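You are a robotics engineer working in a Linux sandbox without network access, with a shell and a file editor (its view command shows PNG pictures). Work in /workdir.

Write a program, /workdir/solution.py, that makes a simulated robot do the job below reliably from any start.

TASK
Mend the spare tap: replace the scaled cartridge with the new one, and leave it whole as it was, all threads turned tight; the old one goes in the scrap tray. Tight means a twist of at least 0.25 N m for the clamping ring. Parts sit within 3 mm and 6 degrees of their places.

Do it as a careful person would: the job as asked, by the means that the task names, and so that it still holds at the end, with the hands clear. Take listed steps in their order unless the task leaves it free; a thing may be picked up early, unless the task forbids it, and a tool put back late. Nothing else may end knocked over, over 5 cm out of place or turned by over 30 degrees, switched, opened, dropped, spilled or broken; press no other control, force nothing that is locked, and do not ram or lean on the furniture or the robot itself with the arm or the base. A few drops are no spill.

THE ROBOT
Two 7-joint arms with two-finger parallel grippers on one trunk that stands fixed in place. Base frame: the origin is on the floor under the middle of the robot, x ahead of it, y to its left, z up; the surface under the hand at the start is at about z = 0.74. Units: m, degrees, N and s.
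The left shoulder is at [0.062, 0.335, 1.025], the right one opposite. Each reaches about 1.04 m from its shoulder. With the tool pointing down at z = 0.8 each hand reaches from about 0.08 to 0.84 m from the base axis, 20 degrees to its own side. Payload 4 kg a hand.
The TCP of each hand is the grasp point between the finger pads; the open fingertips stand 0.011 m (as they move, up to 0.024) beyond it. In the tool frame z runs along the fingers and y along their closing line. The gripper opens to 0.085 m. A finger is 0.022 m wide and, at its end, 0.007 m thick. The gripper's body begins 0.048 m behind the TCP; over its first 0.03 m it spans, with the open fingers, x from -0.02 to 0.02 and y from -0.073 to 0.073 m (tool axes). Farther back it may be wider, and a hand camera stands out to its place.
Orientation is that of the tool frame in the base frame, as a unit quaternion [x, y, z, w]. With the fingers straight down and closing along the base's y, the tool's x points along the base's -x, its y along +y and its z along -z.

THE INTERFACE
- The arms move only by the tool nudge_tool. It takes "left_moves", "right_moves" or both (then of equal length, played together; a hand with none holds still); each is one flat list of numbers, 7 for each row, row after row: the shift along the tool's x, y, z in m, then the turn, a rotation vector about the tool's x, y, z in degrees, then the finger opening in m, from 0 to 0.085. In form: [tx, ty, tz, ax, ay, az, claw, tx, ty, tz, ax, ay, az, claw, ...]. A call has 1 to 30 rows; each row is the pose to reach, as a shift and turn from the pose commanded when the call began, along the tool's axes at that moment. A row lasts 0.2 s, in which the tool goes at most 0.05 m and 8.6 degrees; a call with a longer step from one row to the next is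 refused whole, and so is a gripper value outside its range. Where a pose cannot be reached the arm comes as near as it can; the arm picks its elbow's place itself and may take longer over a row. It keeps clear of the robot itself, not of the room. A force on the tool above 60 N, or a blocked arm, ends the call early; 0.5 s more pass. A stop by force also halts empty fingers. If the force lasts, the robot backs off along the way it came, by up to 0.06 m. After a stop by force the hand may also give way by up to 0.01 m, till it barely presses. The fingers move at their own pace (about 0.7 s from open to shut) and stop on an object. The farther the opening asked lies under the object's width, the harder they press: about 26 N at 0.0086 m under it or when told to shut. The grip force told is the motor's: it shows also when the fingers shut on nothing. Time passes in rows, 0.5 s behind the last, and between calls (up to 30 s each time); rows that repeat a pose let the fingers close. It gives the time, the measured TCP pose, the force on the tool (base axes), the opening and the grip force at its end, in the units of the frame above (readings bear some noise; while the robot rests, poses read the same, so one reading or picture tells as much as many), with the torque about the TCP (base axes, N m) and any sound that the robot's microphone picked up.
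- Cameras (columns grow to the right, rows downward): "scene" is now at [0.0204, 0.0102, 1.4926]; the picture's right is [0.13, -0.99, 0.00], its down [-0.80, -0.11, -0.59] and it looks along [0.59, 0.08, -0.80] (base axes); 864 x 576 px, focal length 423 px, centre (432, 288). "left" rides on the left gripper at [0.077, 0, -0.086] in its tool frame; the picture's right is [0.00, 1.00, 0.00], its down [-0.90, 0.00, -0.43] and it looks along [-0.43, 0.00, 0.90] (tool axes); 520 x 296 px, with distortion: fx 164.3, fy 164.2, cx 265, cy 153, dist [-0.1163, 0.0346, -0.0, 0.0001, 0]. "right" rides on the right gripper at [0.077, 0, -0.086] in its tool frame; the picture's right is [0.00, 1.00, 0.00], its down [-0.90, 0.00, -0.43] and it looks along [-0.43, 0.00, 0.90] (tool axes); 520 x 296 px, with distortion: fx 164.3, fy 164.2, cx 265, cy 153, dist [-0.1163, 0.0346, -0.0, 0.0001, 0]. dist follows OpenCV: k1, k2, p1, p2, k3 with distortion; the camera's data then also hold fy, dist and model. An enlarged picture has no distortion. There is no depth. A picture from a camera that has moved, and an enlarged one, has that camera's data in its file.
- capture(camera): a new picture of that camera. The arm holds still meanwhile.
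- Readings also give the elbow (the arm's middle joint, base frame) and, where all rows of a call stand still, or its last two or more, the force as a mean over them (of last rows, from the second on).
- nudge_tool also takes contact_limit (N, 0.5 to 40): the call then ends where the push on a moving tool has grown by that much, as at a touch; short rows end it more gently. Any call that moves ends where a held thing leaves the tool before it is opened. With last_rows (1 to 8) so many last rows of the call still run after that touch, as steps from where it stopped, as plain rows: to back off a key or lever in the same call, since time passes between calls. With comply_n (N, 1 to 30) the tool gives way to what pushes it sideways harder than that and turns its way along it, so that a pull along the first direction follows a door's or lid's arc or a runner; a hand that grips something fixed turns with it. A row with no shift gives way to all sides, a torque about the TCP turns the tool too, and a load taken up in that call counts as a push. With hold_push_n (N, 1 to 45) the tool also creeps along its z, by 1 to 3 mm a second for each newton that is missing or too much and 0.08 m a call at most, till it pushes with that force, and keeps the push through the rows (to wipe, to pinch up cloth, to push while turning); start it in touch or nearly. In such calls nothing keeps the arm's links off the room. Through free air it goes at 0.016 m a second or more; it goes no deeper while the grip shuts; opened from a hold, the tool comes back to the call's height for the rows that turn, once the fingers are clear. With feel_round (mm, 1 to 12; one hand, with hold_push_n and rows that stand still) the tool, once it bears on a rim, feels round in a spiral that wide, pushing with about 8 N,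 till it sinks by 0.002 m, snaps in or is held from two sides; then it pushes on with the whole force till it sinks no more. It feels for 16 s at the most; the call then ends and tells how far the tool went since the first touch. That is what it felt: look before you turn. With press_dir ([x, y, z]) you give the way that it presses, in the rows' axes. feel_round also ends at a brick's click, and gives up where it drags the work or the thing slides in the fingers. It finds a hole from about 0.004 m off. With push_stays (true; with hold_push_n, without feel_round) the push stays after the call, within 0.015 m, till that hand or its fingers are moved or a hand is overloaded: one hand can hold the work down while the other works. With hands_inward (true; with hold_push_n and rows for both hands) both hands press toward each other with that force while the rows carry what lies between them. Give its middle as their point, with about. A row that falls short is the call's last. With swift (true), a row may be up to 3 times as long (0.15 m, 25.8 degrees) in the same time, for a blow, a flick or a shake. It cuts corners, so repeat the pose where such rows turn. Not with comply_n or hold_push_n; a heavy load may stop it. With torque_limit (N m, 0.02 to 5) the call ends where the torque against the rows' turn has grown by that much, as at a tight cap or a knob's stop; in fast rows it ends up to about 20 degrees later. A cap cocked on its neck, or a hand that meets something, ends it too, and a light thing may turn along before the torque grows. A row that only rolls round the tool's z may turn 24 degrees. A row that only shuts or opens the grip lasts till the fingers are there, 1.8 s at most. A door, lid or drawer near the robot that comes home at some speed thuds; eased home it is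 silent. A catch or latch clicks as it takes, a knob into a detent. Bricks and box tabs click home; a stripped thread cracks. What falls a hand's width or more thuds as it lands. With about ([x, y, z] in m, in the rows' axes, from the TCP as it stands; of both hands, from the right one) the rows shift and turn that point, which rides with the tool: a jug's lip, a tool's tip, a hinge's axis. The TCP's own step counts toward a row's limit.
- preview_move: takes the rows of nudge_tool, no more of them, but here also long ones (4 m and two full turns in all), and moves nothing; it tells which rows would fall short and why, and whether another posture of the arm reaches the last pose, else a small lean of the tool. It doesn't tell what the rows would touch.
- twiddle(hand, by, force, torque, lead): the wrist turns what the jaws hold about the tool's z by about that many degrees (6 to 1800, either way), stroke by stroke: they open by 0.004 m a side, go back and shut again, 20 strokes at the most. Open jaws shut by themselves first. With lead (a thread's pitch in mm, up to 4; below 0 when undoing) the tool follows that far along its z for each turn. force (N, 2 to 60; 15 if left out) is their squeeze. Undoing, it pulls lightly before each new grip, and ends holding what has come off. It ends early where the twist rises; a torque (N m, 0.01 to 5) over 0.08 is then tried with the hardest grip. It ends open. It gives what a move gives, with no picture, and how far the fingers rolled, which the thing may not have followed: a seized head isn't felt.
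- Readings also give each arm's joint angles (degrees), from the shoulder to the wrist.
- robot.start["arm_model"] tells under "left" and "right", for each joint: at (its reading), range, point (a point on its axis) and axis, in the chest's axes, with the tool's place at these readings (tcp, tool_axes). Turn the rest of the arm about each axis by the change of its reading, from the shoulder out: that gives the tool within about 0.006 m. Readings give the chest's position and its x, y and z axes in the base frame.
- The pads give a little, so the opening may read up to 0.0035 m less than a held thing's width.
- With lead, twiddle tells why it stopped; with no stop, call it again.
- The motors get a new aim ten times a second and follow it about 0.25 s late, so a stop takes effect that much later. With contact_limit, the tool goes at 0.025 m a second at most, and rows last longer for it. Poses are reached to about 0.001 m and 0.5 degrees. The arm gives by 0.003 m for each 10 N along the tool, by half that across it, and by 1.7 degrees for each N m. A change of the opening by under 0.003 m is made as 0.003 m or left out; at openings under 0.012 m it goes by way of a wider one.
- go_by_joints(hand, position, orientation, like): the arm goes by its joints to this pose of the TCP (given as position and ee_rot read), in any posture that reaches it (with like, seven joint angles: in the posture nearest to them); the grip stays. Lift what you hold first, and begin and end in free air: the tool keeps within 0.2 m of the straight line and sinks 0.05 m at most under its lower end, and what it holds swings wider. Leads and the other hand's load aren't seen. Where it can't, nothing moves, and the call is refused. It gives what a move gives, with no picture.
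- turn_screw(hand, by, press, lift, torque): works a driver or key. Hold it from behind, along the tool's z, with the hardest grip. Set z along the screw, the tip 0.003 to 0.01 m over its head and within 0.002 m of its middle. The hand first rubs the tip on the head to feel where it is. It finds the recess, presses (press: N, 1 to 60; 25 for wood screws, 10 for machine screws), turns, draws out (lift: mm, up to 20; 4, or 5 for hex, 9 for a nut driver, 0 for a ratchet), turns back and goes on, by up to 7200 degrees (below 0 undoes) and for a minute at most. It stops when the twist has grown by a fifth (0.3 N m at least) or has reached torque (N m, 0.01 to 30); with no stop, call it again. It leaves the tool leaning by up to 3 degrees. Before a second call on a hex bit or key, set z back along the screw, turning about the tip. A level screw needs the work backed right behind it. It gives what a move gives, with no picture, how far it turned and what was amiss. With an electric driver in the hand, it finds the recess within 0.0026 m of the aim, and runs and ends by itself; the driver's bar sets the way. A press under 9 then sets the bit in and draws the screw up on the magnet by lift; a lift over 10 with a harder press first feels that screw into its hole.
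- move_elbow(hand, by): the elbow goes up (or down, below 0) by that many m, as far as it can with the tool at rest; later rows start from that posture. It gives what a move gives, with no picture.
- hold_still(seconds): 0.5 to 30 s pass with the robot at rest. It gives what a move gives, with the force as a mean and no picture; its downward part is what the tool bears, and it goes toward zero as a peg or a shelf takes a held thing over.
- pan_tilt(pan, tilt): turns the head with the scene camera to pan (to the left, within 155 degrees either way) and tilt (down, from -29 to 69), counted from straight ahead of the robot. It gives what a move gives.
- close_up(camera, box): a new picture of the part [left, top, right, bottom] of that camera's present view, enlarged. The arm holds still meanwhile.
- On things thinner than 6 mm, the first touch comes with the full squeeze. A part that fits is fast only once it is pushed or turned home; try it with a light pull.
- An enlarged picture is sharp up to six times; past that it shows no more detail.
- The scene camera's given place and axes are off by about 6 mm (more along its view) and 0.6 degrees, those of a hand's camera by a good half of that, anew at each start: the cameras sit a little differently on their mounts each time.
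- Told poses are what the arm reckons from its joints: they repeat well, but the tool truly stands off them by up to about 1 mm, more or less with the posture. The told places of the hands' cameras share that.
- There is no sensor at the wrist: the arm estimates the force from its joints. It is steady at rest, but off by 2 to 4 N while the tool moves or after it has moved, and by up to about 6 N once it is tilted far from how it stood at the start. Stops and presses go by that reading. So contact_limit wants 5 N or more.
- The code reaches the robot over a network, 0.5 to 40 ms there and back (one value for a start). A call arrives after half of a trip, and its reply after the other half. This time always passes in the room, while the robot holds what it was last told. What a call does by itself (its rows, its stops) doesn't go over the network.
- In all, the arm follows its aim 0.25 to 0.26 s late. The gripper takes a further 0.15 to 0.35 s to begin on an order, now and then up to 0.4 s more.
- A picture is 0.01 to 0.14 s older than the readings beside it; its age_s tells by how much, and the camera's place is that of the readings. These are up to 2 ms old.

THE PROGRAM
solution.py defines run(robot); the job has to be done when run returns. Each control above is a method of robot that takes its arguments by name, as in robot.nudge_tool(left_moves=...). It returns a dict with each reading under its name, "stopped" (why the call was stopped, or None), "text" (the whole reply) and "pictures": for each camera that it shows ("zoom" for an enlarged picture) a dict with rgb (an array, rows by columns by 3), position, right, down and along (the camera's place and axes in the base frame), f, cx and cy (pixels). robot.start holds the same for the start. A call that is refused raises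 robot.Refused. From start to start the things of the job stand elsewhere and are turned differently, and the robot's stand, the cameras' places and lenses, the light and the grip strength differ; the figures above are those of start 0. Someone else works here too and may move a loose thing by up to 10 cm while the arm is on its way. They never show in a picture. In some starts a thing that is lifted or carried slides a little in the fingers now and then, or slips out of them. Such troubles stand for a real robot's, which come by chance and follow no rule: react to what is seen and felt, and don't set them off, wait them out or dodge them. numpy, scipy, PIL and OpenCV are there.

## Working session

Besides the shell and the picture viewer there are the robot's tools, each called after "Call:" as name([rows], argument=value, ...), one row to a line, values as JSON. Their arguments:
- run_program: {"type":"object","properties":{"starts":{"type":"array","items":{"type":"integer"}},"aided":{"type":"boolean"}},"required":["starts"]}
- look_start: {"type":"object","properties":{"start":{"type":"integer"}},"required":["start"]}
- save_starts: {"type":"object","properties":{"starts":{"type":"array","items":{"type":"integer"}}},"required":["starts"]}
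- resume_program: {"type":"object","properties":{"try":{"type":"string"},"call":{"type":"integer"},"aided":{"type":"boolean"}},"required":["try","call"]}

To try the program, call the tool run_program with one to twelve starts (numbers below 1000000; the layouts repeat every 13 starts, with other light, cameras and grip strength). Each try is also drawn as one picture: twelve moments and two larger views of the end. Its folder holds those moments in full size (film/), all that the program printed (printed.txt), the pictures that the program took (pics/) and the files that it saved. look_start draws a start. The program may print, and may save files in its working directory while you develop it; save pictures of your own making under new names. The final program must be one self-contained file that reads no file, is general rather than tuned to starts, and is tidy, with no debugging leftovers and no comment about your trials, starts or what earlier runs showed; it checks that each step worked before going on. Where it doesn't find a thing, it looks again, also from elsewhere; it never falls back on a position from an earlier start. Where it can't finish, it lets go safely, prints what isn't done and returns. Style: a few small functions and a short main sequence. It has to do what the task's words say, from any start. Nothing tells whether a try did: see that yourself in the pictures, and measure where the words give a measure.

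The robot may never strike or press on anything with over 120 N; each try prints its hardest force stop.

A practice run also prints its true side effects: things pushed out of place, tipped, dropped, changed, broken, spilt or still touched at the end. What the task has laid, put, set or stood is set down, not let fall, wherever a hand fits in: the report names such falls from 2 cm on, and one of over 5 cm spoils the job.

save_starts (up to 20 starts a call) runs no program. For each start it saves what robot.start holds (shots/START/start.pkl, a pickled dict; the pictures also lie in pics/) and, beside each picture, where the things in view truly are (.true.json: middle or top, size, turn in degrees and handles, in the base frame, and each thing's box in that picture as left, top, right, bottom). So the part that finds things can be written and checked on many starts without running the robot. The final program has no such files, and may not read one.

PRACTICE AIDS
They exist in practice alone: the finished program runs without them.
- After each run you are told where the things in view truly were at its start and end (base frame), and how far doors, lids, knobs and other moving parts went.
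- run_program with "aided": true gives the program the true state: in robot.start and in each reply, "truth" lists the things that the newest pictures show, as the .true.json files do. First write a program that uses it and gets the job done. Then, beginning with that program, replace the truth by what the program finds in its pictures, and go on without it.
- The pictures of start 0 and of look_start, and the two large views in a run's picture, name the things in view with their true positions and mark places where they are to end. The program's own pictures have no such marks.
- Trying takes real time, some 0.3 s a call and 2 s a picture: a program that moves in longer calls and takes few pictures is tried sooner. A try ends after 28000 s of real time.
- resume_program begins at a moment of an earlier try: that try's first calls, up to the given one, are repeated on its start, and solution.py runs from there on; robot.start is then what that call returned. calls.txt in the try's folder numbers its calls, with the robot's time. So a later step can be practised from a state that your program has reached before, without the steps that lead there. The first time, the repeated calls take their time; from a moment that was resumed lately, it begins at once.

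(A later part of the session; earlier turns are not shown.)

```bash
cd /workdir; cat src/f_find.py
```

```text
# ------------------------------------------------------------------ finding things

SEEN, SURE = 0.33, 0.43


def judge(job, pictures, thing, guesses, radius, spread, grain=0.0015, frame=None):
    """(match, pose) of a thing in pictures. Its colour must show there, and counts if it is a telling one."""
    others = [s for t in job.others(thing) if t not in (job.tray, job.board)
              and not (thing is job.tap and t in job.fitted) for s in moved(t.pose, t.solids)]
    for picture in pictures:
        picture.screens = picture.hand + others
    match, m = fit(pictures, job.shape(thing), guesses, radius, spread, grain, frame)
    points = apply(m, thing.paint)
    paint = np.concatenate([p.colour(thing.colour, points)[0, p.shows(points)[1]] for p in pictures])
    share = paint.mean() if len(paint) else 0.5
    log_fit(job, pictures, thing, match, m, share, (guesses, radius, spread, grain, frame))  #dev
    if thing.colour == "plain":
        return match * (share >= 0.5), m
    if thing is job.ring and tilt_of(m) < 75:
        match -= max(0, np.mean([roughness(picture, m) for picture in pictures]) - 0.25)
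    return (match + 0.1 * share) * (share > 0.15), m


def roughness(picture, m):
    """How much of the way round the ring's flange shows edges, as the ring's inside would."""
    rims = apply(m, np.array([lathe((radius, 15), (radius, 16)).corners[:36] for radius in np.linspace(15.5, 19.5, 7)]))
    normals = picture.normals(rims, np.cross(m[:3, 2], rims - m[:3, 3]) * 50)
    edges = picture.strength(picture.pixels(rims), normals, 1).max(0)
    return np.mean(edges * picture.shows(rims[3])[1])


def look_at(job, arm, thing):
    """A picture of a thing; of the tap, its top and the block behind it."""
    if thing is job.tap:
        return arm.look(apply(thing.pose, np.array([(0, 0, 0.09), (0, 0, 0.17)])), 0.04)
    return arm.look(apply(thing.pose, thing.skin[::9]), 0.012)


def measure(job, pictures, thing, guesses, radius, grain=0.0015):
    """(match, pose) of a thing, taken to rest as guessed unless the pictures tell otherwise."""
    match, m = judge(job, pictures, thing, guesses, radius, FLAT, grain)
    if thing in job.parts and match > SEEN / 2:
        better, n = judge(job, pictures, thing, thing.lookalikes(m), 0.0045, UNEVEN)
        differs = abs(n[2, 3] - m[2, 3]) > 0.005 or axis_angle(m, n) > 4
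        if better > match + 0.1 and differs and not job.stands_free(thing, m):
            m = n
        match = max(match, better - 0.05)
    return match, m


def confirm(job, picture, thing, radius=0.012):
    """Measure a thing near where it is thought to be."""
    match, m = measure(job, [picture], thing, [thing.pose], radius)
    if match < SEEN:
        thing.lost = True
        raise Mishap(f"the {thing.name} is not where it was")
    job.note(thing, m)


def viewpoints(job, arm, place, height):
    """Up to three poses at a height from which the hand's camera sees a place: from above, then as unlike as can be."""
    def worth(option):
        _, eye, flaw = option
        return min((norm(eye - other) for _, other, _ in chosen), default=-gap(pose(eye), pose(place))) - flaw

    obstacles, tap = job.obstacles(None, height - 0.06), [] if job.tap.lost else moved(job.tap.pose, job.tap.solids)
    corners, options, chosen = place + grid((-0.02, 0.02), (-0.02, 0.02)), [], []
    for heading, slope in itertools.product(range(0, 360, 30), (-0.2, 0, 0.3, 0.6)):
        aside = slope * (height - arm.mount[2, 3] - place[2])
        m = arm.over(np.array([*place[:2], height]), heading) @ pose((aside - arm.mount[0, 3], 0, 0))
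        eye = (m @ arm.mount)[:3, 3]
        if arm.strain(m) < np.inf and clearance(obstacles, apply(m, hand_shape(WIDE)[1])) > 0.014:
            options.append((m, eye, 0.1 * hidden(tap, corners, eye).sum() + arm.strain(m) / 3000))
    for _ in range(3 if options else 0):
        chosen.append(max(options, key=worth))
    return [m for m, _, _ in chosen]


def views(job, place, reach, count=3, height=0.235):
    """Pictures of a place from several sides, by the hand in use if it gets there, with the known parts rubbed out."""
    def unhandy(arm):
        return arm.strain(arm.over(place + (0, 0, 0.05))) == np.inf, arm is not (job.busy or job.arm)

    for arm in sorted(job.arms, key=unhandy):
        if poses := viewpoints(job, arm, place, job.table + height)[:count]:
            break
    arm.opening, pictures = arm.opening if arm.part else WIDE, []
    for m in poses:
        with contextlib.suppress(OutOfReach):
            travel(job, arm, m)
            pictures.append(arm.look(place + [(0, 0, -0.02), (0, 0, 0.04)], reach))
    for picture, part in itertools.product(pictures, job.parts):
        if not part.lost and not job.on_axis(part):
            picture.blank(apply(part.pose, part.skin))
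    return pictures


def find(job, pictures, thing, cells):
    """(match, pose) of a thing within 3 cm of one of these places, however it lies."""
    patch, props = grid(*[np.linspace(-0.04, 0.04, 30)] * 2), job.obstacles(thing, job.table + 0.02)
    cells = [cell for cell in cells if any(p.colour(thing.colour, cell + patch).mean() > 0.01 for p in pictures)]
    spots = [pose((*cell[:2], floor)) for cell in cells for floor in job.floors(cell, 0.03, thing)]
    propped = [spot for spot in spots if props.query(spot[:3, 3])[0] < 0.055]
    groups = [[spot @ m for m in thing.attitudes(tilt) for spot in spots] for tilt in thing.rests]
    groups.append([spot @ m for tilt in thing.leans for m in thing.attitudes(tilt) for spot in propped])
    return best_of(measure(job, pictures, thing, guesses, 0.03, 0.003) for guesses in groups if guesses)


def find_on_tap(job, pictures, part):
    """(match, pose) of a part that has fallen onto the tap's top."""
    upright = [job.tap.pose @ up(part.seat + rise) for rise in np.arange(0.002, 0.04, 0.006)]
    tipped = [n for m in upright for angle in (15, 30, 55) for n in part.tipped(m, angle)]
    return best_of([judge(job, pictures, part, upright, 0.006, UNEVEN),
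                    judge(job, pictures, part, tipped, 0.02, UNEVEN, 0.002)])


def overview(job):
    """An enlarged picture of the bench from the head's camera, with the hands out of the way."""
    if job.busy:
        rest(job, job.busy)
    return Picture(job.close_up("scene", *job.bench))


def slope_of(image):
    return norm(np.dstack([cv2.Sobel(image, -1, *d) for d in ((1, 0), (0, 1))]), axis=2)


def changes(job):
    """Places where the head's camera sees edges that were not there at first, though no part is known to be there."""
    first = job.first_view
    before, now = (np.log(cv2.GaussianBlur(p.rgb.astype(np.float32), (0, 0), 1.5) + 20) for p in (first, overview(job)))
    change = (np.minimum(slope_of(now), slope_of(now - before)) > 0.28).astype(np.float32)
    seats = [apply(job.tap.pose @ up(part.seat), part.skin) for part in job.parts]
    known = [apply(part.pose, part.skin) for part in job.parts if not part.lost]
    for points in seats + known + [apply(arm.pose, hand_shape(WIDE)[1]) for arm in job.arms]:
        change[first.cover(points, 8)] = 0
    places = apply(job.board.pose, grid(np.arange(-0.42, 0.42, 0.004), np.arange(-0.33, 0.16, 0.004)))
    places[:, 2] = job.floor_under(places) + 0.015
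    share = sample(cv2.GaussianBlur(change, (0, 0), 0.015 * first.scale(places)), first.pixels(places)[None])[0]
    log_changes(job, before, now, change)  #dev
    while share.max() > 0.25:
        patch = norm(places - places[share.argmax()], axis=1) < 0.06
        place = np.average(places[patch], 0, share[patch] ** 2)
        log(f"CHANGE {place} {share.max():.2f}")  #dev
        share[norm(places - place, axis=1) < 0.045] = share[share.argmax()] = 0
        yield place


def suspects(job, thing):
    """Places where a lost thing may be, likeliest first; in the end the whole bench is looked over."""
    last = (job.board if thing.pose is None else thing).place()
    if thing in job.parts:
        yield from itertools.islice(changes(job), 4)
    yield np.array([*last[:2], job.table + 0.025])
    if thing in job.parts:
        yield apply(job.tap.pose, np.array([0, 0, 0.145]))
    tiles = apply(job.board.pose, grid(np.arange(-0.4, 0.41, 0.2), np.arange(-0.35, 0.06, 0.2)) + (0, 0, 0.025))
    for tile in sorted(tiles, key=lambda tile: norm(tile - last)):
        match, m = find(job, views(job, tile, 0.17, 1), thing, tile + grid(*[np.arange(-0.09, 0.1, 0.06)] * 2))
        if match > SEEN:
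            yield apply(m, thing.middle)


def search(job, thing):
    """Look for a thing place by place. A doubtful find is taken only if no better one turns up,
    and one that was made before has led nowhere, so it counts for less."""
    best, reach = (0, None), 0.03 + norm(thing.middle - thing.skin, axis=1).max()
    for count, place in enumerate(suspects(job, thing)):
        on_tap, pictures = place[2] > job.table + 0.12, views(job, place, reach)
        match, m = find_on_tap(job, pictures, thing) if on_tap and pictures else find(job, pictures, thing, [place])
        log_find(job, pictures, thing, place, (match, m))  #dev
        best = best_of([best, (match and match - 0.06 * sum(gap(m, old) < 0.015 for old in thing.finds), m)])
        if best[0] > max(SURE - 0.03 * count, SEEN):
            thing.finds.append(best[1])
            return job.note(thing, best[1])
    raise Stuck(f"the {thing.name} was not found")


def find_lug(job, part):
    """Look straight down on a standing cartridge from close by, and turn its pose so that x points to its lug."""
    part.lost, lug = True, grid((0.019, 0.0195), (-0.001, 0, 0.001)) + (0, 0, 0.036)
    for height in (0.12, 0.17, 0.235):
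        if pictures := views(job, part.place(), 0.025, 1, part.pose[2, 3] - job.table + height):
            match, m = judge(job, pictures, part, [part.pose @ pose(heading=h) for h in range(0, 90, 10)], 0.0045, FLAT)
            if match > SEEN:
                m = max((m @ pose(heading=h) for h in range(0, 360, 90)),
                        key=lambda n: pictures[0].colour(part.colour, apply(n, lug)).mean())
                log_lug(job, pictures, part, m, lug)  #dev
                return job.note(part, m)
    raise Mishap(f"the {part.name}'s lug was not seen")


def biggest_patch(picture, colour, height):
    """Where the biggest patch of a colour lies on a level plane: its outline's points, or None."""
    xs, ys = np.arange(0.2, 1.0, 0.003), np.arange(-0.7, 0.7, 0.003)
    mask = picture.colour(colour, (grid(xs, ys) + (0, 0, height)).reshape(len(xs), len(ys), 3)) > 0.5
    mask = cv2.morphologyEx(mask.astype(np.uint8), cv2.MORPH_OPEN, np.ones((3, 3)))
    mask = cv2.morphologyEx(mask, cv2.MORPH_CLOSE, np.ones((25, 25)))
    patches = cv2.findContours(mask, cv2.RETR_EXTERNAL, cv2.CHAIN_APPROX_NONE)[0]
    if patches:
        columns, rows = max(patches, key=cv2.contourArea)[:, 0].T
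        return np.transpose([xs[rows], ys[columns]]).astype(np.float32)


def find_board(job):
    """Turn the head till it sees the red board whole; gives that picture."""
    for pan in (None, 0, 25, -25):
        if pan is not None:
            job.reply = job.robot.pan_tilt(pan=pan, tilt=50)
        shot = job.robot.capture(camera="scene")["pictures"]["scene"]
        patch = biggest_patch(Picture(shot), "red", job.table + 0.008)
        if patch is not None:
            middle, sides, angle = cv2.minAreaRect(patch)
            if abs(max(sides) - 0.53) < 0.08:
                heading = (angle + 90 * (sides[1] > sides[0])) % 180 - 180
                for thing in (job.board, job.leaflet):
                    job.note(thing, pose((*middle, job.table), heading))
                return shot
    raise Stuck("the work board was not found")


def survey(job):
    """Find the board, tap, tray and new cartridge roughly, with the head's camera."""
    for arm in job.arms:
        rest(job, arm)
        arm.learn_camera()
    shot = find_board(job)
    at = Picture(shot).pixels(apply(job.board.pose, grid((-0.36, 0.36), (-0.33, 0.3))))
    job.bench = np.transpose([at.real, at.imag]), shot
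    job.first_view = picture = overview(job)
    for thing, turn in ((job.tap, 360), (job.tray, 180)):
        guesses = [job.board.pose @ pose((x, 0, 0.008), h) for x in (-0.13, 0.13) for h in range(0, turn, 15)]
        match, m = judge(job, [picture], thing, guesses, 0.13, FLAT, 0.004)
        if match > 0.2:
            job.note(thing, m)
            picture.blank(apply(m, thing.skin))
    patch = biggest_patch(picture, "blue", job.table + 0.025)
    if patch is not None:
        job.new.pose = pose((*patch.mean(0), job.table))
    for thing in (job.tap, job.tray):
        if thing.lost:
            search(job, thing)
    job.arm = min(job.arms, key=lambda arm: max(norm(arm.stretch(job.tap.pose[:3, 3] + (0, 0, 0.21))),
                                                norm(arm.stretch(job.tray.pose[:3, 3] + (0, 0, 0.08))) - 0.02))


def measure_tap(job):
    """Find the tap exactly with the working hand's camera, and feel how high it is."""
    arm, tap = job.arm, job.tap
    rough = tap.pose

    def above(height):
        return arm.over(apply(tap.pose, np.array([0, 0, 0.17 + fingertips(0) + height])))

    if tap.lost:
        search(job, tap)
    arm.opening = 0.0
    travel(job, arm, above(0.035))
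    confirm(job, look_at(job, arm, tap), tap, 0.04)
    arm.move(above(0.015))
    if not arm.feel(above(-0.015)):
        raise Mishap("the tap's top was not felt")
    rise = arm.pose[2, 3] - above(0)[2, 3]
    log(f"rise {rise:.4f} tcp z {arm.pose[2, 3]:.4f}")  #dev
    arm.let_go()
    job.table += rise
    job.note(tap, up(rise) @ tap.pose)
    if gap(tap.pose, rough) < 0.04:
        shift = pose(tap.pose[:3, 3] - rough[:3, 3])
        job.first_view.camera = shift @ job.first_view.camera
        for thing in (job.board, job.leaflet, job.tray, job.new):
            thing.pose = None if thing.pose is None else shift @ thing.pose
```

```bash
cd /workdir; cat src/g_handle.py
```

```text
# ------------------------------------------------------------------ picking up and setting down

LEAN = 63  # how far the hand may lean from pointing down


def top_grips(part):
    """Ways to hold a standing part from above: (the hand's pose in the part's frame, width, price)."""
    return [(pose((0, 0, part.tips + fingertips(part.width)), heading) @ FLIP, part.width, 0)
            for heading in np.arange(0, 360, 360 / part.faces)]


def fingers_fit(part, grip, width):
    """Whether the hand, shut or ajar, keeps clear of the floor and of the rest of the part."""
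    (shut, surface), (ajar, _) = hand_shape(width + 0.002), hand_shape(width + 0.009)
    return apply(part.pose @ grip, surface)[:, 2].min() > part.foot(part.pose) + 0.001 \
        and room(shut, grip, part.skin) > -0.0005 and room(ajar, grip, part.skin) > 0.0025


def any_grips(part):
    """All ways to pinch the part as it lies, the hand pointing more or less down.
    Those are cheapest that hold well, lean little and let it be set down upright."""
    for frame, length, width, faces in part.pinches:
        line = np.linspace((0, 0, 0), (0, 0, length), 20)
        for turn, slope in itertools.product(np.arange(0, 360, 360 / faces), range(0, 360, 15)):
            way = pose(heading=turn) @ pose(tilt=(0, slope, 0))
            lean = 180 - tilt_of(part.pose @ frame @ way)
            if lean > LEAN or abs((part.pose @ frame @ way)[2, 1]) > 0.5:
                continue
            for along, bite in itertools.product(np.arange(-0.009, length + 0.01, 0.004), (0.004, 0.009)):
                tips = up(along) @ way @ up(bite)
                x, _, z = apply(inv(tips), line).T
                held = length * np.mean((abs(x) < 0.009) & (-0.03 < z) & (z < -0.003))
                grip, leverage = frame @ tips @ up(-fingertips(width)), norm((frame @ tips)[:3, 3] - part.heavy)
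                if held > 0.004 and fingers_fit(part, grip, width):
                    weakness = 20000 * max(0, 0.012 - held) + 12000 * (0.009 - bite) + 2000 * leverage
                    yield grip, width, weakness + 4 * lean + landing(part, grip, width)[0]


def landing(part, grip, width):
    """(price, pose) of the most nearly upright way in which a part can be set down from this grip."""
    hands, corners = part.stands @ grip, np.concatenate([s.corners for s in hand_shape(round(width, 3))[0]])
    tilts, leans = np.degrees(np.arccos(np.clip([part.stands[:, 2, 2], -hands[:, 2, 2]], -1, 1)))
    lowest = (corners @ hands[:, 2, :3].T + hands[:, 2, 3]).min(0)
    free = (leans < LEAN) & (abs(hands[:, 2, 1]) < 0.5) & (lowest > 0.0005)
    prices = np.where(free, 5 * tilts + 600 * (tilts // 75) + 2 * leans, np.inf)
    return prices.min(), part.stands[prices.argmin()]


def way_out(hand):
    """Shifts that take a hand back along its fingers and then up."""
    stages = (0, 0), (0.015, 0), (0.03, 0), (0.045, 0), (0.045, 0.03), (0.045, 0.06)
    return [pose((0, 0, rise) - back * hand[:3, 2]) for back, rise in stages]


def crowding(obstacles, hand, width, opening):
    """A price for how near the hand, open or shut, comes to things on its way to a pose; infinite if it touches."""
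    solids, least = hand_shape(round(width, 3))[0][:6] + hand_shape(round(opening, 3))[0], 0.02
    for shift in way_out(hand):
        least = min(least, room(solids, shift @ hand, obstacles))
        if least < 0.002:
            return np.inf
    return 8000 * (0.02 - least)


def best_grip(job, arms, part, grips, goal=None):
    """The handiest (arm, grip, width, opening) that brings the part out freely and, if given, to a goal; or None."""
    obstacles, best, choice = job.obstacles(part, part.foot(part.pose) + 0.004).data, np.inf, None
    apart = np.min([s.distance(apply(inv(part.pose), obstacles)) for s in part.solids], 0) > 0.002
    beside = obstacles[apart & (not job.on_axis(part))]
    options = [(price + extra + 400 * (arm is not job.arm), arm, grip, width, width + play)
               for (grip, width, price), arm, (play, extra) in itertools.product(grips, arms, ((0.02, 0), (0.009, 80)))]
    for price, arm, grip, width, opening in sorted(options, key=lambda option: option[0]):
        hand = part.pose @ grip
        if price < best:
            price += sum(map(arm.strain, [hand, hand @ up(-0.045)] + ([] if goal is None else [goal @ grip]))) / 2
            price += 300 * sum(gap(hand, m) < 0.03 and angle_between(hand, m) < 35 for m in job.missed)
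        if price < best:
            price += crowding(obstacles, hand, width, opening)
        if price < best and all(room(part.solids, shift @ part.pose, beside) > -0.002 for shift in way_out(hand)):
            best, choice = price, (arm, grip, width, opening)
    return choice


def pick(job, part, arm, grip, width, opening):
    """Look once more from close by, then move in and close on the part."""
    thing = job.tap if part in job.fitted else part
    arm.opening = round(opening, 3)
    for _ in range(3):
        travel(job, arm, part.pose @ grip @ up(-0.04))
        before = part.pose
        confirm(job, look_at(job, arm, thing), thing)
        if axis_angle(before, part.pose) > 6:
            raise Mishap(f"the {part.name} lies otherwise than it seemed")
        if gap(before, part.pose) < 0.006:
            break
    arm.move(part.pose @ grip @ up(-0.035))
    arm.feel(part.pose @ grip, 8)
    short = (inv(part.pose @ grip) @ arm.pose)[2, 3] < -0.004
    if not short:
        arm.grip(0)
    if short or abs(arm.read("width") - width) > 0.004:
        thing.lost = True
        job.missed.append(arm.pose)
        arm.let_go()
        raise Mishap(f"the fingers missed the {part.name}")
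    hold = inv(arm.pose) @ part.pose
    arm.part, arm.held_width, arm.stand = part, arm.read("width"), landing(part, grip, width)[1]
    arm.hold = pose((0, -(hold @ grip)[1, 3], 0)) @ hold
    return arm


def free_spot(job, arm, attitude):
    """A pose for the held part on the table before the board, turned any way and clear of everything else; or None."""
    part, obstacles, ranked = arm.part, job.obstacles(arm.part, job.table + 0.006), []
    for spot in apply(job.board.pose, grid(np.arange(-0.27, 0.28, 0.03), (-0.2, -0.25))):
        handy = max(job.arm.strain(job.arm.over(spot + (0, 0, height))) for height in (0.02, 0.12))
        for heading in range(0, 360, 30) if all(norm(spot - taken) > 0.06 for taken in job.taken) else ():
            m = part.rested(pose(spot, heading) @ attitude, job.table)
            price = min(handy, 1000) + 1000 * (gap(m, job.tap.pose) + 0.3 * gap(m, part.pose))
            ranked.append((price + sum(arm.strain(up(rise) @ m @ inv(arm.hold)) for rise in (0, 0.04)) / 2, m))
    ranked = sorted((r for r in ranked if r[0] < np.inf), key=lambda r: r[0])
    for space, (_, m) in itertools.product((0.036, 0.015), ranked):
        if clearance(obstacles, apply(m, part.skin)) > space and \
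                crowding(obstacles.data, m @ inv(arm.hold), arm.held_width, arm.held_width + 0.02) < 80:
            return m


def set_down(job, arm, goal):
    """Lower the held part till it stands, and let go."""
    part, hand = arm.part, goal @ inv(arm.hold)
    travel(job, arm, up(0.022) @ hand)
    inject_catch(job, arm, "down", 0)  #dev
    for _ in range(2):
        if arm.pose[2, 3] > hand[2, 3] + 0.003:
            arm.feel(up(-0.008) @ hand)
    log(f"set down {part.name} high {arm.pose[2, 3] - hand[2, 3]:.4f}")  #dev
    if gap(arm.pose, hand) > 0.006 or arm.pose[2, 3] > hand[2, 3] + 0.018:
        job.taken.append(goal[:3, 3])
        raise Mishap(f"the {part.name} did not get down to its place")
    part.pose, part.lost = up(goal[2, 3] - part.pose[2, 3]) @ part.pose, tilt_of(goal) > 8
    arm.let_go()


def park(job, arm):
    """Set the held part down on a free spot: as upright as the grip allows, or else as it is."""
    part = arm.part
    for attitude in (arm.stand, pose(-part.pose[:3, 3]) @ part.pose):
        if (spot := free_spot(job, arm, attitude)) is not None:
            return set_down(job, arm, spot)
    job.missed.append(arm.pose)
    arm.give_up()
    raise Mishap(f"this grip reaches no free place for the {part.name}")


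def fetch(job, wanted):
    """Bring a part that has fallen over or is hard to get at into the open, turning it toward upright.
    If no hand can get at it, a part that lies next to it is moved."""
    loose = [part for part in job.parts if part not in job.fitted and not part.lost]
    away = {part: norm(part.place() - wanted.place()) for part in loose}
    for part in sorted(loose, key=away.get):
        if away[part] < 0.1 and (choice := best_grip(job, job.arms, part, any_grips(part))):
            arm = pick(job, part, *choice)
            if arm.feel(arm.pose @ up(-0.045), 10):
                arm.let_go()
            else:
                park(job, arm)
            part.lost = True
            return
    raise Stuck(f"no hand can get at the {wanted.name}")


def locate(job):
    """Look for whatever has been lost sight of."""
    for thing in (job.tap, job.tray, *job.parts):
        if thing.lost and thing not in job.fitted:
            search(job, thing)


def lay_ready(job, part, goal=None, taker=None):
    """Bring the part to stand where a hand, by default the working one, can take it from above; gives that grip."""
    for _ in range(7):
        for arm in job.arms:
            if arm.part:
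                park(job, arm)
        locate(job)
        if tilt_of(part.pose) < 8:
            if part is job.new and goal is not None:
                find_lug(job, part)
            if choice := best_grip(job, [taker or job.arm], part, top_grips(part), goal):
                return choice
        fetch(job, part)
    raise Stuck(f"the {part.name} could not be stood up")
```

```bash
cd /workdir; cat src/h_steps.py; cat src/z_dev.py; cat dev/cfg.sh dev/lg.sh dev/ed.py dev/build.py
```

```text
# ------------------------------------------------------------------ the steps

PITCH, THREAD = 0.0015, 1110  # the ring's thread: its rise for a turn, and its length in degrees
STROKE = 155  # how far the wrist rolls either way


def take_off(job, part):
    """Pull a part off the tap and stand it on the table."""
    arm = job.arm
    if not arm.part:
        locate(job)
        if not job.on_axis(part):
            return
        pick(job, part, *lay_ready(job, part))
    job.fitted.pop(part, None)
    arm.move(up(0.02) @ arm.pose, 0.006)
    park(job, arm)


def stroke_start(job, wrist):
    """Open the fingers, roll back to that wrist angle and take the ring again, on the tap's axis."""
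    arm, ring = job.arm, job.ring
    arm.grip(ring.width + 0.014)
    arm.roll(wrist - arm.wrist)
    confirm(job, look_at(job, arm, job.tap), job.tap)
    goal = arm.over(ring.pose[:3, 3] + (0, 0, fingertips(ring.width) + 0.002), heading_of(arm.pose))
    for _ in range(3):
        if norm(arm.pose[:3, 3] - goal[:3, 3]) > 0.0007:
            arm.move(goal)
    arm.grip(0)
    if abs(arm.read("width") - ring.width) > 0.003:
        raise Mishap("the fingers missed the ring")


def turn_ring(job, angle, **options):
    """Roll the hand with the ring. Gives how far it went and whether something stopped it."""
    arm, ring = job.arm, job.ring
    start = heading_of(arm.pose)
    stopped = arm.roll(angle, **options)
    turned = (start - heading_of(arm.pose) + 15 * np.sign(angle)) % (360 * np.sign(angle)) - 15 * np.sign(angle)
    height = np.clip(job.fitted[ring][2, 3] - turned / 360 * PITCH, ring.seat, ring.seat + THREAD / 360 * PITCH)
    job.fitted[ring] = up(height)
    log(f"turned {turned:.0f} stopped {stopped} ring z {height - ring.seat:.4f}")  #dev
    return turned, stopped


def unscrew(job, ring):
    """Undo the ring till it lifts freely; it stays in the hand."""
    arm, undone = job.arm, 0
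    if ring not in job.fitted:
        return
    pick(job, ring, *lay_ready(job, ring))
    arm.part = None
    while undone < 2.5 * THREAD:
        arm.move(up(0.0015) @ arm.pose)
        undone -= turn_ring(job, -STROKE - arm.wrist)[0]
        if undone > THREAD + 20:
            arm.part, arm.hold = ring, inv(arm.pose) @ job.tap.pose @ job.fitted.pop(ring)
            if not arm.feel(up(0.008) @ arm.pose):
                return
            note_fitted(job, ring, THREAD / 360 * PITCH)
        stroke_start(job, STROKE)
    raise Stuck("the clamping ring does not come off")


def tray_spot(job):
    """An arm that reaches into the tray, and the spot nearest to the tray's middle that it reaches."""
    spots = apply(job.tray.pose, np.array(sorted(grid(*[np.linspace(-0.024, 0.024, 9)] * 2), key=norm)) + (0, 0, 0.004))
    for arm, spot in itertools.product([job.arm, *job.arms], spots):
        if norm(arm.stretch(spot + (0, 0, 0.115))) < 0.728:
            return arm, spot
    raise Stuck("the scrap tray is out of reach")


def scrap(job, part):
    """Set the old cartridge down in the tray."""
    locate(job)
    arm, spot = tray_spot(job)
    if arm is not job.arm:
        take_off(job, part)
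    if not arm.part:
        if job.in_tray(part) and not best_grip(job, job.arms, part, any_grips(part)):
            return
        pick(job, part, *lay_ready(job, part, taker=arm))
    job.fitted.pop(part, None)
    travel(job, arm, pose(spot + (0, 0, 0.04), heading_of(part.pose)) @ inv(arm.hold))
    confirm(job, look_at(job, arm, job.tray), job.tray, 0.024)
    other, spot = tray_spot(job)
    if other is not arm:
        raise Mishap("the tray is out of this hand's reach")
    set_down(job, arm, pose(spot, heading_of(part.pose)))
    confirm(job, look_at(job, arm, part), part)
    if not job.in_tray(part):
        raise Mishap(f"the {part.name} is not in the tray")


def sight(job, arm):
    """With a part over the tap, measure how it sits in the hand and where the tap is."""
    part, picture = arm.part, look_at(job, arm, job.tap)
    pads = arm.pose @ up(0.012)
    guesses = [changed(part.pose, np.array([0, 0, z, 0, tilt, 0]), pads) for z in (0, 4, 8) for tilt in (0, 10, -10)]
    match, m = judge(job, [picture], part, guesses, 0.003, IN_HAND, frame=pads)
    log_hold(arm, m)  #dev
    if match > SEEN:
        part.pose, arm.hold = m, inv(arm.pose) @ m
    confirm(job, picture, job.tap)
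    return match > SEEN


def put_on(job, part, proud):
    """Lower a part onto the tap till it rests, at most so far above its seat; it stays in the hand."""
    arm, tap = job.arm, job.tap

    def hand(height):
        heading = heading_of(part.pose if part is job.ring else tap.pose)
        return pose(apply(tap.pose, np.array([0, 0, part.seat + height])), heading) @ inv(arm.hold)

    def too_high():
        log(f"put_on {part.name} high {arm.pose[2, 3] - hand(0)[2, 3]:.4f} off {arm.pose[:2, 3] - hand(0)[:2, 3]}")  #dev
        return arm.pose[2, 3] - hand(0)[2, 3] > proud

    locate(job)
    if not arm.part:
        pick(job, part, *lay_ready(job, part, None if part is job.ring else tap.pose))
    travel(job, arm, hand(part.entry + 0.014))
    if not sight(job, arm) or tilt_of(arm.hold @ FLIP) > 6:
        park(job, arm)
        part.lost = True
        raise Mishap(f"the {part.name} sat askew in the hand")
    arm.line_up(hand(part.entry + 0.003))
    inject_catch(job, arm, "on", 0)  #dev
    arm.feel(hand(-0.003))
    if too_high():
        arm.stay(2, hold_push_n=10, feel_round=3)
    if too_high():
        park(job, arm)
        part.lost = True
        raise Mishap(f"the {part.name} did not go on")


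def note_fitted(job, part, height=0.0):
    job.fitted[part] = up(part.seat + height)
    job.note(job.tap, job.tap.pose)


def insert(job, part):
    put_on(job, part, 0.004)
    job.arm.let_go()
    note_fitted(job, part)


def press_on(job, part, opening):
    """Put a push-fit part on, and press on its top with the fingertips till it snaps home."""
    arm, job.snapped = job.arm, False
    put_on(job, part, 0.006)
    arm.let_go()
    top = apply(job.tap.pose, np.array([0, 0, part.seat + part.skin[:, 2].max() + fingertips(opening)]))
    hand = arm.over(top, heading_of(arm.pose))
    arm.grip(opening)
    arm.move(up(0.012) @ hand)
    arm.feel(up(-0.003) @ hand)
    for force in (33, 45):
        log(f"press {part.name} high {arm.pose[2, 3] - hand[2, 3]:.4f} snapped {job.snapped}")  #dev
        arm.stay(6, hold_push_n=force)
        if job.snapped:
            break
    arm.move(up(0.049) @ arm.pose, 0.05)
    if not job.snapped:
        raise Mishap(f"the {part.name} did not snap home")
    note_fitted(job, part)


def twists(arm, count):
    """The torques read while the hand turns on clockwise in very small steps."""
    for _ in range(count):
        arm.roll(1.5)
        yield arm.read("wrist_torque")[2]


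def tighten(arm, idle):
    """Turn on while the ring resists, till the fingers slip on it. Tells whether it bore well over the twist asked."""
    felt = []
    for twist in twists(arm, 24):
        felt.append(twist - idle)
        if len(felt) > 3 and np.mean(felt[-3:]) < 0.1:
            break
    log("felt " + " ".join(f"{t:.2f}" for t in felt))  #dev
    return np.convolve(felt, np.ones(3) / 3, "valid").max() > 0.4


def turn_till_tight(job, ring):
    """Screw the ring down, slowly for the last part. Tells whether it got tight."""
    arm, idle = job.arm, None
    for _ in range(2 * THREAD // 270):
        stroke_start(job, -STROKE)
        arm.move(up(-0.0025) @ arm.pose)
        if idle is None:
            idle = np.mean(list(twists(arm, 4)))
            log(f"idle {idle:.2f} grip {arm.read('gripper_force')}")  #dev
        for _ in range(4):
            left, fast = STROKE - arm.wrist, (job.fitted[ring][2, 3] - ring.seat) / PITCH * 360 - 150
            if left < 25:
                break
            angle, step = (min(left, fast), 20) if fast > 25 else (left, 6)
            _, stopped = turn_ring(job, angle, step=step, torque_limit=0.3)
            if stopped and tighten(arm, idle):
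                return True
    return False


def screw_on(job, ring):
    if ring in job.fitted:
        pick(job, ring, *lay_ready(job, ring))
    else:
        put_on(job, ring, 0.0085)
        note_fitted(job, ring, THREAD / 360 * PITCH)
    tight = turn_till_tight(job, ring)
    job.arm.let_go()
    log(f"tight {tight} ring z {job.fitted[ring][2, 3] - ring.seat:.4f}")  #dev
    if not tight or job.fitted[ring][2, 3] > ring.seat + 0.001:
        unscrew(job, ring)
        take_off(job, ring)
        raise Mishap("the ring's thread did not take")
    note_fitted(job, ring)


def inspect(job):
    """See the tap whole, with the lever where it was."""
    arm, lever = job.arm, job.lever
    locate(job)
    arm.opening = WIDE
    travel(job, arm, arm.over(apply(job.tap.pose, np.array([0, 0, 0.21])), heading_of(job.tap.pose)))
    picture = look_at(job, arm, job.tap)
    confirm(job, picture, job.tap)
    seat = lever.pose
    confirm(job, picture, lever)
    log(f"lever off {lever.pose[:3, 3] - seat[:3, 3]} {angle_between(lever.pose, seat):.1f}")  #dev
    if norm(lever.pose[:3, 3] - seat[:3, 3]) > 0.003 or angle_between(lever.pose, seat) > 6:
        raise Stuck("the lever does not sit as it did")


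# ------------------------------------------------------------------ the job

def loosen(job):
    """Open a hand that is shut on something fixed."""
    if job.busy and not job.busy.part and not job.busy.opening:
        job.busy.let_go()


def attempt(job, step, *details):
    for _ in range(6):
        try:
            return step(job, *details)
        except (Mishap, job.robot.Refused) as mishap:
            print(f"Trying again: {mishap}.")
            log_mishap(job, mishap)  #dev
            loosen(job)
    raise Stuck("it went wrong too often")


def withdraw(job):
    """Set down what is still held, and take the hand away."""
    loosen(job)
    if job.busy and job.busy.part:
        park(job, job.busy)
    if job.busy:
        rest(job, job.busy)


def run(robot):
    robot = Spy(robot)  #dev
    job = Job(robot)
    if TORTURE: return torture(job)  #dev
    steps = {"find the things": (survey,),
             "measure the tap": (measure_tap,),
             "stand the new cartridge ready": (lay_ready, job.new),
             "pull off the lever": (take_off, job.lever),
             "pull off the shroud": (take_off, job.shroud),
             "undo the clamping ring": (unscrew, job.ring),
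             "lay the ring aside": (take_off, job.ring),
             "put the scaled cartridge in the tray": (scrap, job.old),
             "put in the new cartridge": (insert, job.new),
             "screw the ring tight": (screw_on, job.ring),
             "press on the shroud": (press_on, job.shroud, 0.03),
             "press on the lever": (press_on, job.lever, 0.0),
             "check the tap": (inspect,)}
    try:
        for name in list(steps):
            log_step(job, steps[name])  #dev
            attempt(job, *steps[name])
            del steps[name]
        print("The tap is mended.")
    except Stuck as reason:
        print(f"Stopped: {reason}. Not done: {'; '.join(steps)}.")
    try:
        attempt(job, withdraw)
    except Stuck as reason:
        print(f"The hand could not be cleared: {reason}.")
    log_end(job)  #dev


# ---- development logging
import time, pickle, traceback
np.set_printoptions(precision=4, suppress=True, linewidth=170)
LOG, FITS, STATE = [], [], {"truth": {}, "t": 0, "calls": 0, "t0": time.time(), "pic": 0}
NAMES = {"lever": "mixer lever", "shroud": "domed shroud", "tap": "spare tap"}
def log(text, loud=False):
    line = f"{STATE['calls']:4d} {STATE['t']:6.1f} {text}"
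    with open("log.txt", "a") as f: f.write(line + "\n")
    if loud: print(line)
class Spy:
    def __init__(s, robot): s._r = robot
    def __getattr__(s, name):
        a = getattr(s._r, name)
        if name in ("start", "Refused"): return a
        def call(**kw):
            r = a(**kw); STATE["calls"] += 1; STATE["t"] = r.get("time", STATE["t"])
            if "pictures" in r and r["pictures"]:
                STATE["pic"] = STATE["calls"] + 1
                STATE["truth"] = {t["name"]: t for t in r.get("truth", [])}
            return r
        return call
def log_move(arm, goal, options):
    r = arm.job.reply; m = arm.pose
    extra = [l[:100] for l in r["text"].split("\n") if not l.startswith(("left_", "right_", "chest", "head", "time")) and "joints allow" not in l]
    err = (m[:3, 3] - goal[:3, 3]) * 1000 if goal[2, 3] > 0.1 else ""
    log(f"   {arm.side[0]} p={m[:3, 3]} h={heading_of(m):.1f} tilt={180 - tilt_of(m):.1f} err={err if isinstance(err, str) else err.round(1)} F={arm.read('wrist_force')} Tz={arm.read('wrist_torque')[2]} w={arm.read('width')} wr={arm.wrist:.0f} q56={arm.read('joint angles')[4]:.0f},{arm.read('joint angles')[5]:.0f} {options or ''} {extra or ''}")
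def log_fit(job, pictures, thing, match, m, share, args=None):
    picture = pictures[-1]
    t = STATE["truth"].get(NAMES.get(thing.name, thing.name)); text = ""
    if t and "centre" in t:
        solids = thing.solids
        pts = apply(m, np.concatenate([s.corners for s in solids])); mid = (pts.min(0) + pts.max(0)) / 2
        if thing.name == "tap": mid = apply(m, np.array([0.033, 0, 0.064]))
        text = f"TRUE {t['centre']} yaw {t.get('yaw')} tilt {t.get('tilt')} err={((mid - t['centre']) * 1000).round(1)}"
    log(f"FIT {len(FITS)} {thing.name} match={match:.2f} col={share:.2f} p={m[:3, 3]} h={heading_of(m):.1f} tilt={tilt_of(m):.1f} {text}")
    if thing.name == "tap": log("TRUTH " + "; ".join(f"{n[:7]} {v.get('centre')} y{v.get('yaw')} t{v.get('tilt')}" for n, v in STATE["truth"].items() if n in ("clamping ring", "new cartridge")))
    pts, *_ = picture.outline(job.shape(thing), m)
    FITS.append(dict(name=thing.name, match=match, pose=m, camera=picture.camera, call=picture.call, told=picture.told, all=STATE["truth"], px=picture.pixels(pts).astype(np.complex64), truth=t,
                     fitted={p.name: s for p, s in job.fitted.items()}, hands=[(a.pose, a.read("width"), a.part and a.part.name) for a in job.arms]))
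    FITS[-1].update(views=[(p.call, p.camera, p.pixels(p.outline(job.shape(thing), m)[0]).astype(np.complex64), p.holder) for p in pictures], things={t.name: t.pose for t in job.things if not t.lost})
    with open("fits.pkl", "ab") as f: pickle.dump(FITS[-1:], f)
    FITS[-1] = dict(match=match, pose=m, name=thing.name)
def log_pads(arm, picture, pads, match, m):
    d = inv(arm.pose) @ m
    log(f"FIT {len(FITS)} PADS {arm.side} match={match:.2f} shift {(d[:3, 3] * 1000).round(2)} turn {Rotation.from_matrix(d[:3, :3]).as_rotvec(degrees=True).round(2)}")
    FITS.append(dict(name="pads", match=match, pose=m, camera=picture.camera, call=picture.call, told=picture.told, px=picture.pixels(picture.outline(pads, m)[0]), hands=[(arm.pose, 0.085, None)], args=None, fitted={}))
    with open("fits.pkl", "ab") as f: pickle.dump(FITS[-1:], f)
def log_lug(job, pictures, thing, m, lug):
    log(f"LUG {[round(float(np.mean([p.colour(thing.colour, apply(m @ pose(heading=h), lug)).mean() for p in pictures])), 2) for h in range(0, 360, 90)]} heading {heading_of(m):.1f} TRUE {STATE['truth'].get(thing.name, {}).get('yaw')}-90")
def log_find(job, pictures, thing, place, found):
    t = STATE["truth"].get(NAMES.get(thing.name, thing.name)); m = found[1]
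    log(f"FOUND {thing.name} views {len(pictures)} at {place} match {found[0]:.2f} " + ("" if m is None else f"{apply(m, thing.middle)} tilt {tilt_of(m):.0f}") + (f" TRUE {t['centre']} tilt {t.get('tilt')}" if t else ""))
    with open("finds.pkl", "ab") as f: pickle.dump([dict(name=thing.name, place=place, found=found, truth=t, all=STATE["truth"], call=STATE["calls"], views=[(p.call, p.camera, None, p.holder) for p in pictures],
        fitted={p.name: s for p, s in job.fitted.items()}, things={t.name: t.pose for t in job.things if not t.lost})], f)
def log_hold(arm, m):
    d = inv(arm.pose) @ m @ inv(arm.hold); new = inv(arm.pose) @ m
    log(f"HOLD {arm.part.name} shift {((new[:3, 3] - arm.hold[:3, 3]) * 1000).round(1)} turn {Rotation.from_matrix(d[:3, :3]).as_rotvec(degrees=True).round(1)} now {(new[:3, 3] * 1000).round(1)}")
def log_step(job, step):
    log(f"STEP {step[0].__name__} {step[1].name if len(step) > 1 else ''} real {time.time() - STATE['t0']:.0f}")
def log_mishap(job, mishap):
    log(f"MISHAP {mishap}", True)
def log_end(job):
    log(f"END real {time.time() - STATE['t0']:.0f}", True)
def log_changes(job, before, now, change):
    im = (np.exp(now) - 20).clip(0, 255).astype(np.uint8)[..., ::-1].copy(); im[..., 2][change > 0] = 255
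    cv2.imwrite(f"change_{STATE['calls']}.jpg", im)
DROP = 0
def inject(job, arm, poses):
    """practice only: open the fingers on the way, to practise finding and righting a fallen part"""
    if "rng" not in STATE:
        STATE["rng"], STATE["dropped"] = np.random.default_rng(int(job.robot.start["pictures"]["scene"]["rgb"].sum()) + SEED), []
    rng = STATE["rng"]
    if not arm.part or len(poses) < 8 or arm.part.name in STATE["dropped"] or rng.random() >= DROP or (ONLY and ONLY not in arm.part.name): return
    STATE["dropped"].append(arm.part.name)
    k = min(int(rng.integers(2, 8)), len(poses) - 3); held, part = arm.opening, arm.part
    poses = list(poses[:k + 4])
    if rng.random() < TILT:
        poses = poses[:k + 1]; top = up(0.04) @ poses[-1]; a = rng.uniform(0, 2 * np.pi); t = rng.uniform(30, 60)
        poses += [up(0.02) @ poses[-1]] + [changed(top, np.array([0, 0, 0, s * np.cos(a), s * np.sin(a), 0])) for s in np.linspace(0, t, 10)]
        k = len(poses); poses += [poses[-1]] * 4
    rows = [inv(poses[0]) @ m for m in poses[1:]]
    moves = [float(v) for i, m in enumerate(rows) for v in (*m[:3, 3], *Rotation.from_matrix(m[:3, :3]).as_rotvec(degrees=True), 0.0 if i < k - 1 else arm.held_width + 0.012)]
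    job.reply = job.robot.nudge_tool(**{f"{arm.side}_moves": moves})
    part.pose, part.lost = arm.pose @ arm.hold, True
    arm.grip(arm.held_width + 0.02)
    raise Mishap(f"INJECTED drop of the {part.name}")
SEED, ONLY, TILT = 0, "", 0

TORTURE = ""
def true_now(job, part):
    job.robot.capture(camera="scene"); t = STATE["truth"].get(NAMES.get(part.name, part.name), {})
    return f"{t.get('centre')} yaw {t.get('yaw')} tilt {t.get('tilt')}"
def drop(job, part, rng):
    arm = job.arm
    if part is job.ring and part in job.fitted: unscrew(job, part)
    if not arm.part: pick(job, part, *lay_ready(job, part))
    if part in job.fitted: del job.fitted[part]; arm.move(up(0.02) @ arm.pose, 0.006)
    a = rng.uniform(np.pi * 0.45, np.pi * 1.55); way = np.array([np.cos(a), np.sin(a), 0]); r = rng.uniform(0.0, 0.11)
    top = job.tap.pose[:3, 3] + (0, 0, 0.185 if part not in (job.old, job.new) else 0.145)
    start = pose(top + way * (r - 0.025), heading_of(part.pose)) @ inv(arm.hold)
    if arm.strain(start) == np.inf: start = arm.over(start[:3, 3])
    travel(job, arm, start)
    speed = rng.uniform(0.008, 0.025); tilt = rng.normal(0, 3, 3) * (1, 1, 0) * (rng.random() < 0.6)
    rows = [inv(arm.pose) @ changed(arm.pose, np.array([*(way * speed * k * 1000), *(tilt.clip(-5, 5) * k)])) for k in range(1, 5)]
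    moves = [float(v) for i, m in enumerate(rows) for v in (*m[:3, 3], *Rotation.from_matrix(m[:3, :3]).as_rotvec(degrees=True), arm.held_width + 0.012)]
    job.reply = job.robot.nudge_tool(**{f"{arm.side}_moves": moves})
    part.pose, part.lost = arm.pose @ arm.hold, True
    arm.grip(arm.held_width + 0.02)
def torture(job):
    rng = np.random.default_rng(int(job.robot.start["pictures"]["scene"]["rgb"].sum()) + SEED)
    attempt(job, survey); attempt(job, measure_tap); attempt(job, lay_ready, job.new, job.tap.pose)
    for part, count in zip(job.parts, TORTURE):
        try:
            for n in range(int(count)):
                attempt(job, drop, part, rng); rest(job, job.arm); t0 = STATE["t"]
                log(f"DROPPED {part.name} {true_now(job, part)}", True)
                attempt(job, lay_ready, part)
                log(f"READY {part.name} after {STATE['t'] - t0:.0f} s at {part.place()} tilt {tilt_of(part.pose):.0f}; true {true_now(job, part)}", True)
            if part is job.ring: attempt(job, unscrew, part)
            if part is job.old: attempt(job, scrap, part)
            elif part is not job.new:
                if not job.arm.part and not job.on_axis(part): attempt(job, lambda job: pick(job, part, *lay_ready(job, part)))
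                attempt(job, take_off, part)
        except Stuck as reason:
            log(f"FAILED {part.name}: {reason}; true {true_now(job, part)}", True)
            if job.busy: job.busy.let_go()
            break
    log_end(job)

CATCH = 0.6
def inject_catch(job, arm, where, rise):
    """practice only: open the fingers for a moment and shut them again, near a support"""
    if "crng" not in STATE:
        STATE["crng"], STATE["caught"] = np.random.default_rng(int(job.robot.start["pictures"]["scene"]["rgb"].sum()) + SEED + 77), []
    rng, part = STATE["crng"], arm.part
    if not part or (where, part.name) in STATE["caught"] or arm.held_width < 0.015 or part is job.lever: return
    if where == "down" and "cartridge" not in part.name: return
    STATE["caught"].append((where, part.name))
    if rng.random() >= CATCH: return
    log(f"INJECTED catch {where} {part.name}", True)
    rise = rng.uniform(0, max(rise - 0.012, 0))
    if rise > 0.002: arm.feel(up(rise) @ arm.pose, 10)
    row = lambda z, w: [0, 0, -z, 0, 0, 0, w]
    moves = row(0, arm.held_width + 0.008) + row(0, 0.0)
    for k in range(1, 6 if where == "lift" else 1): moves += row(0.003 * k, 0.0)
    job.reply = job.robot.nudge_tool(**{f"{arm.side}_moves": [float(v) for v in moves]})
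    log_move(arm, arm.pose, {"inj": 1})
    arm.check_hold()
#!/bin/bash
# cfg.sh DROP TILT SEED ONLY TORTURE
sed -i "s/^DROP = .*/DROP = $1/; s/^SEED, ONLY, TILT = .*/SEED, ONLY, TILT = ${3:-0}, \"$4\", ${2:-0}/; s/^TORTURE = .*/TORTURE = \"$5\"/" /workdir/src/z_dev.py; python3 /workdir/dev/build.py
#!/bin/bash
# lg.sh run start fromcall tocall
awk -v a=$3 -v b=$4 '$1>=a && $1<=b' /workdir/runs/$1_start$2/log.txt | grep -v TRUTH | sed 's/  */ /g; s/stopped in row/row/; s/the force on the tool changed by as much as wa/touch/; s/contact_limit/cl/; s/clamping //; s/ cartridge//' | cut -c1-${W:-200}
def sub(p, a, b):
    p = "/workdir/src/" + p
    s = open(p).read(); assert s.count(a) == 1, (p, a, s.count(a)); open(p, 'w').write(s.replace(a, b))
def between(p, a, b, new):
    p = "/workdir/src/" + p
    s = open(p).read(); i = s.index(a); j = s.index(b, i) if b else len(s); open(p, 'w').write(s[:i] + new + s[j:])
import sys, re, glob
final = "final" in sys.argv
files = sorted(glob.glob("/workdir/src/[a-y]_*.py")) + ([] if final else ["/workdir/src/z_dev.py"])
s = "".join(open(f).read() for f in files)
if final: s = "".join(l for l in s.splitlines(True) if not l.rstrip().endswith("#dev"))
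open("/workdir/solution.py", "w").write(s)
compile(s, "solution.py", "exec"); print(len(s.splitlines()), "lines")
```

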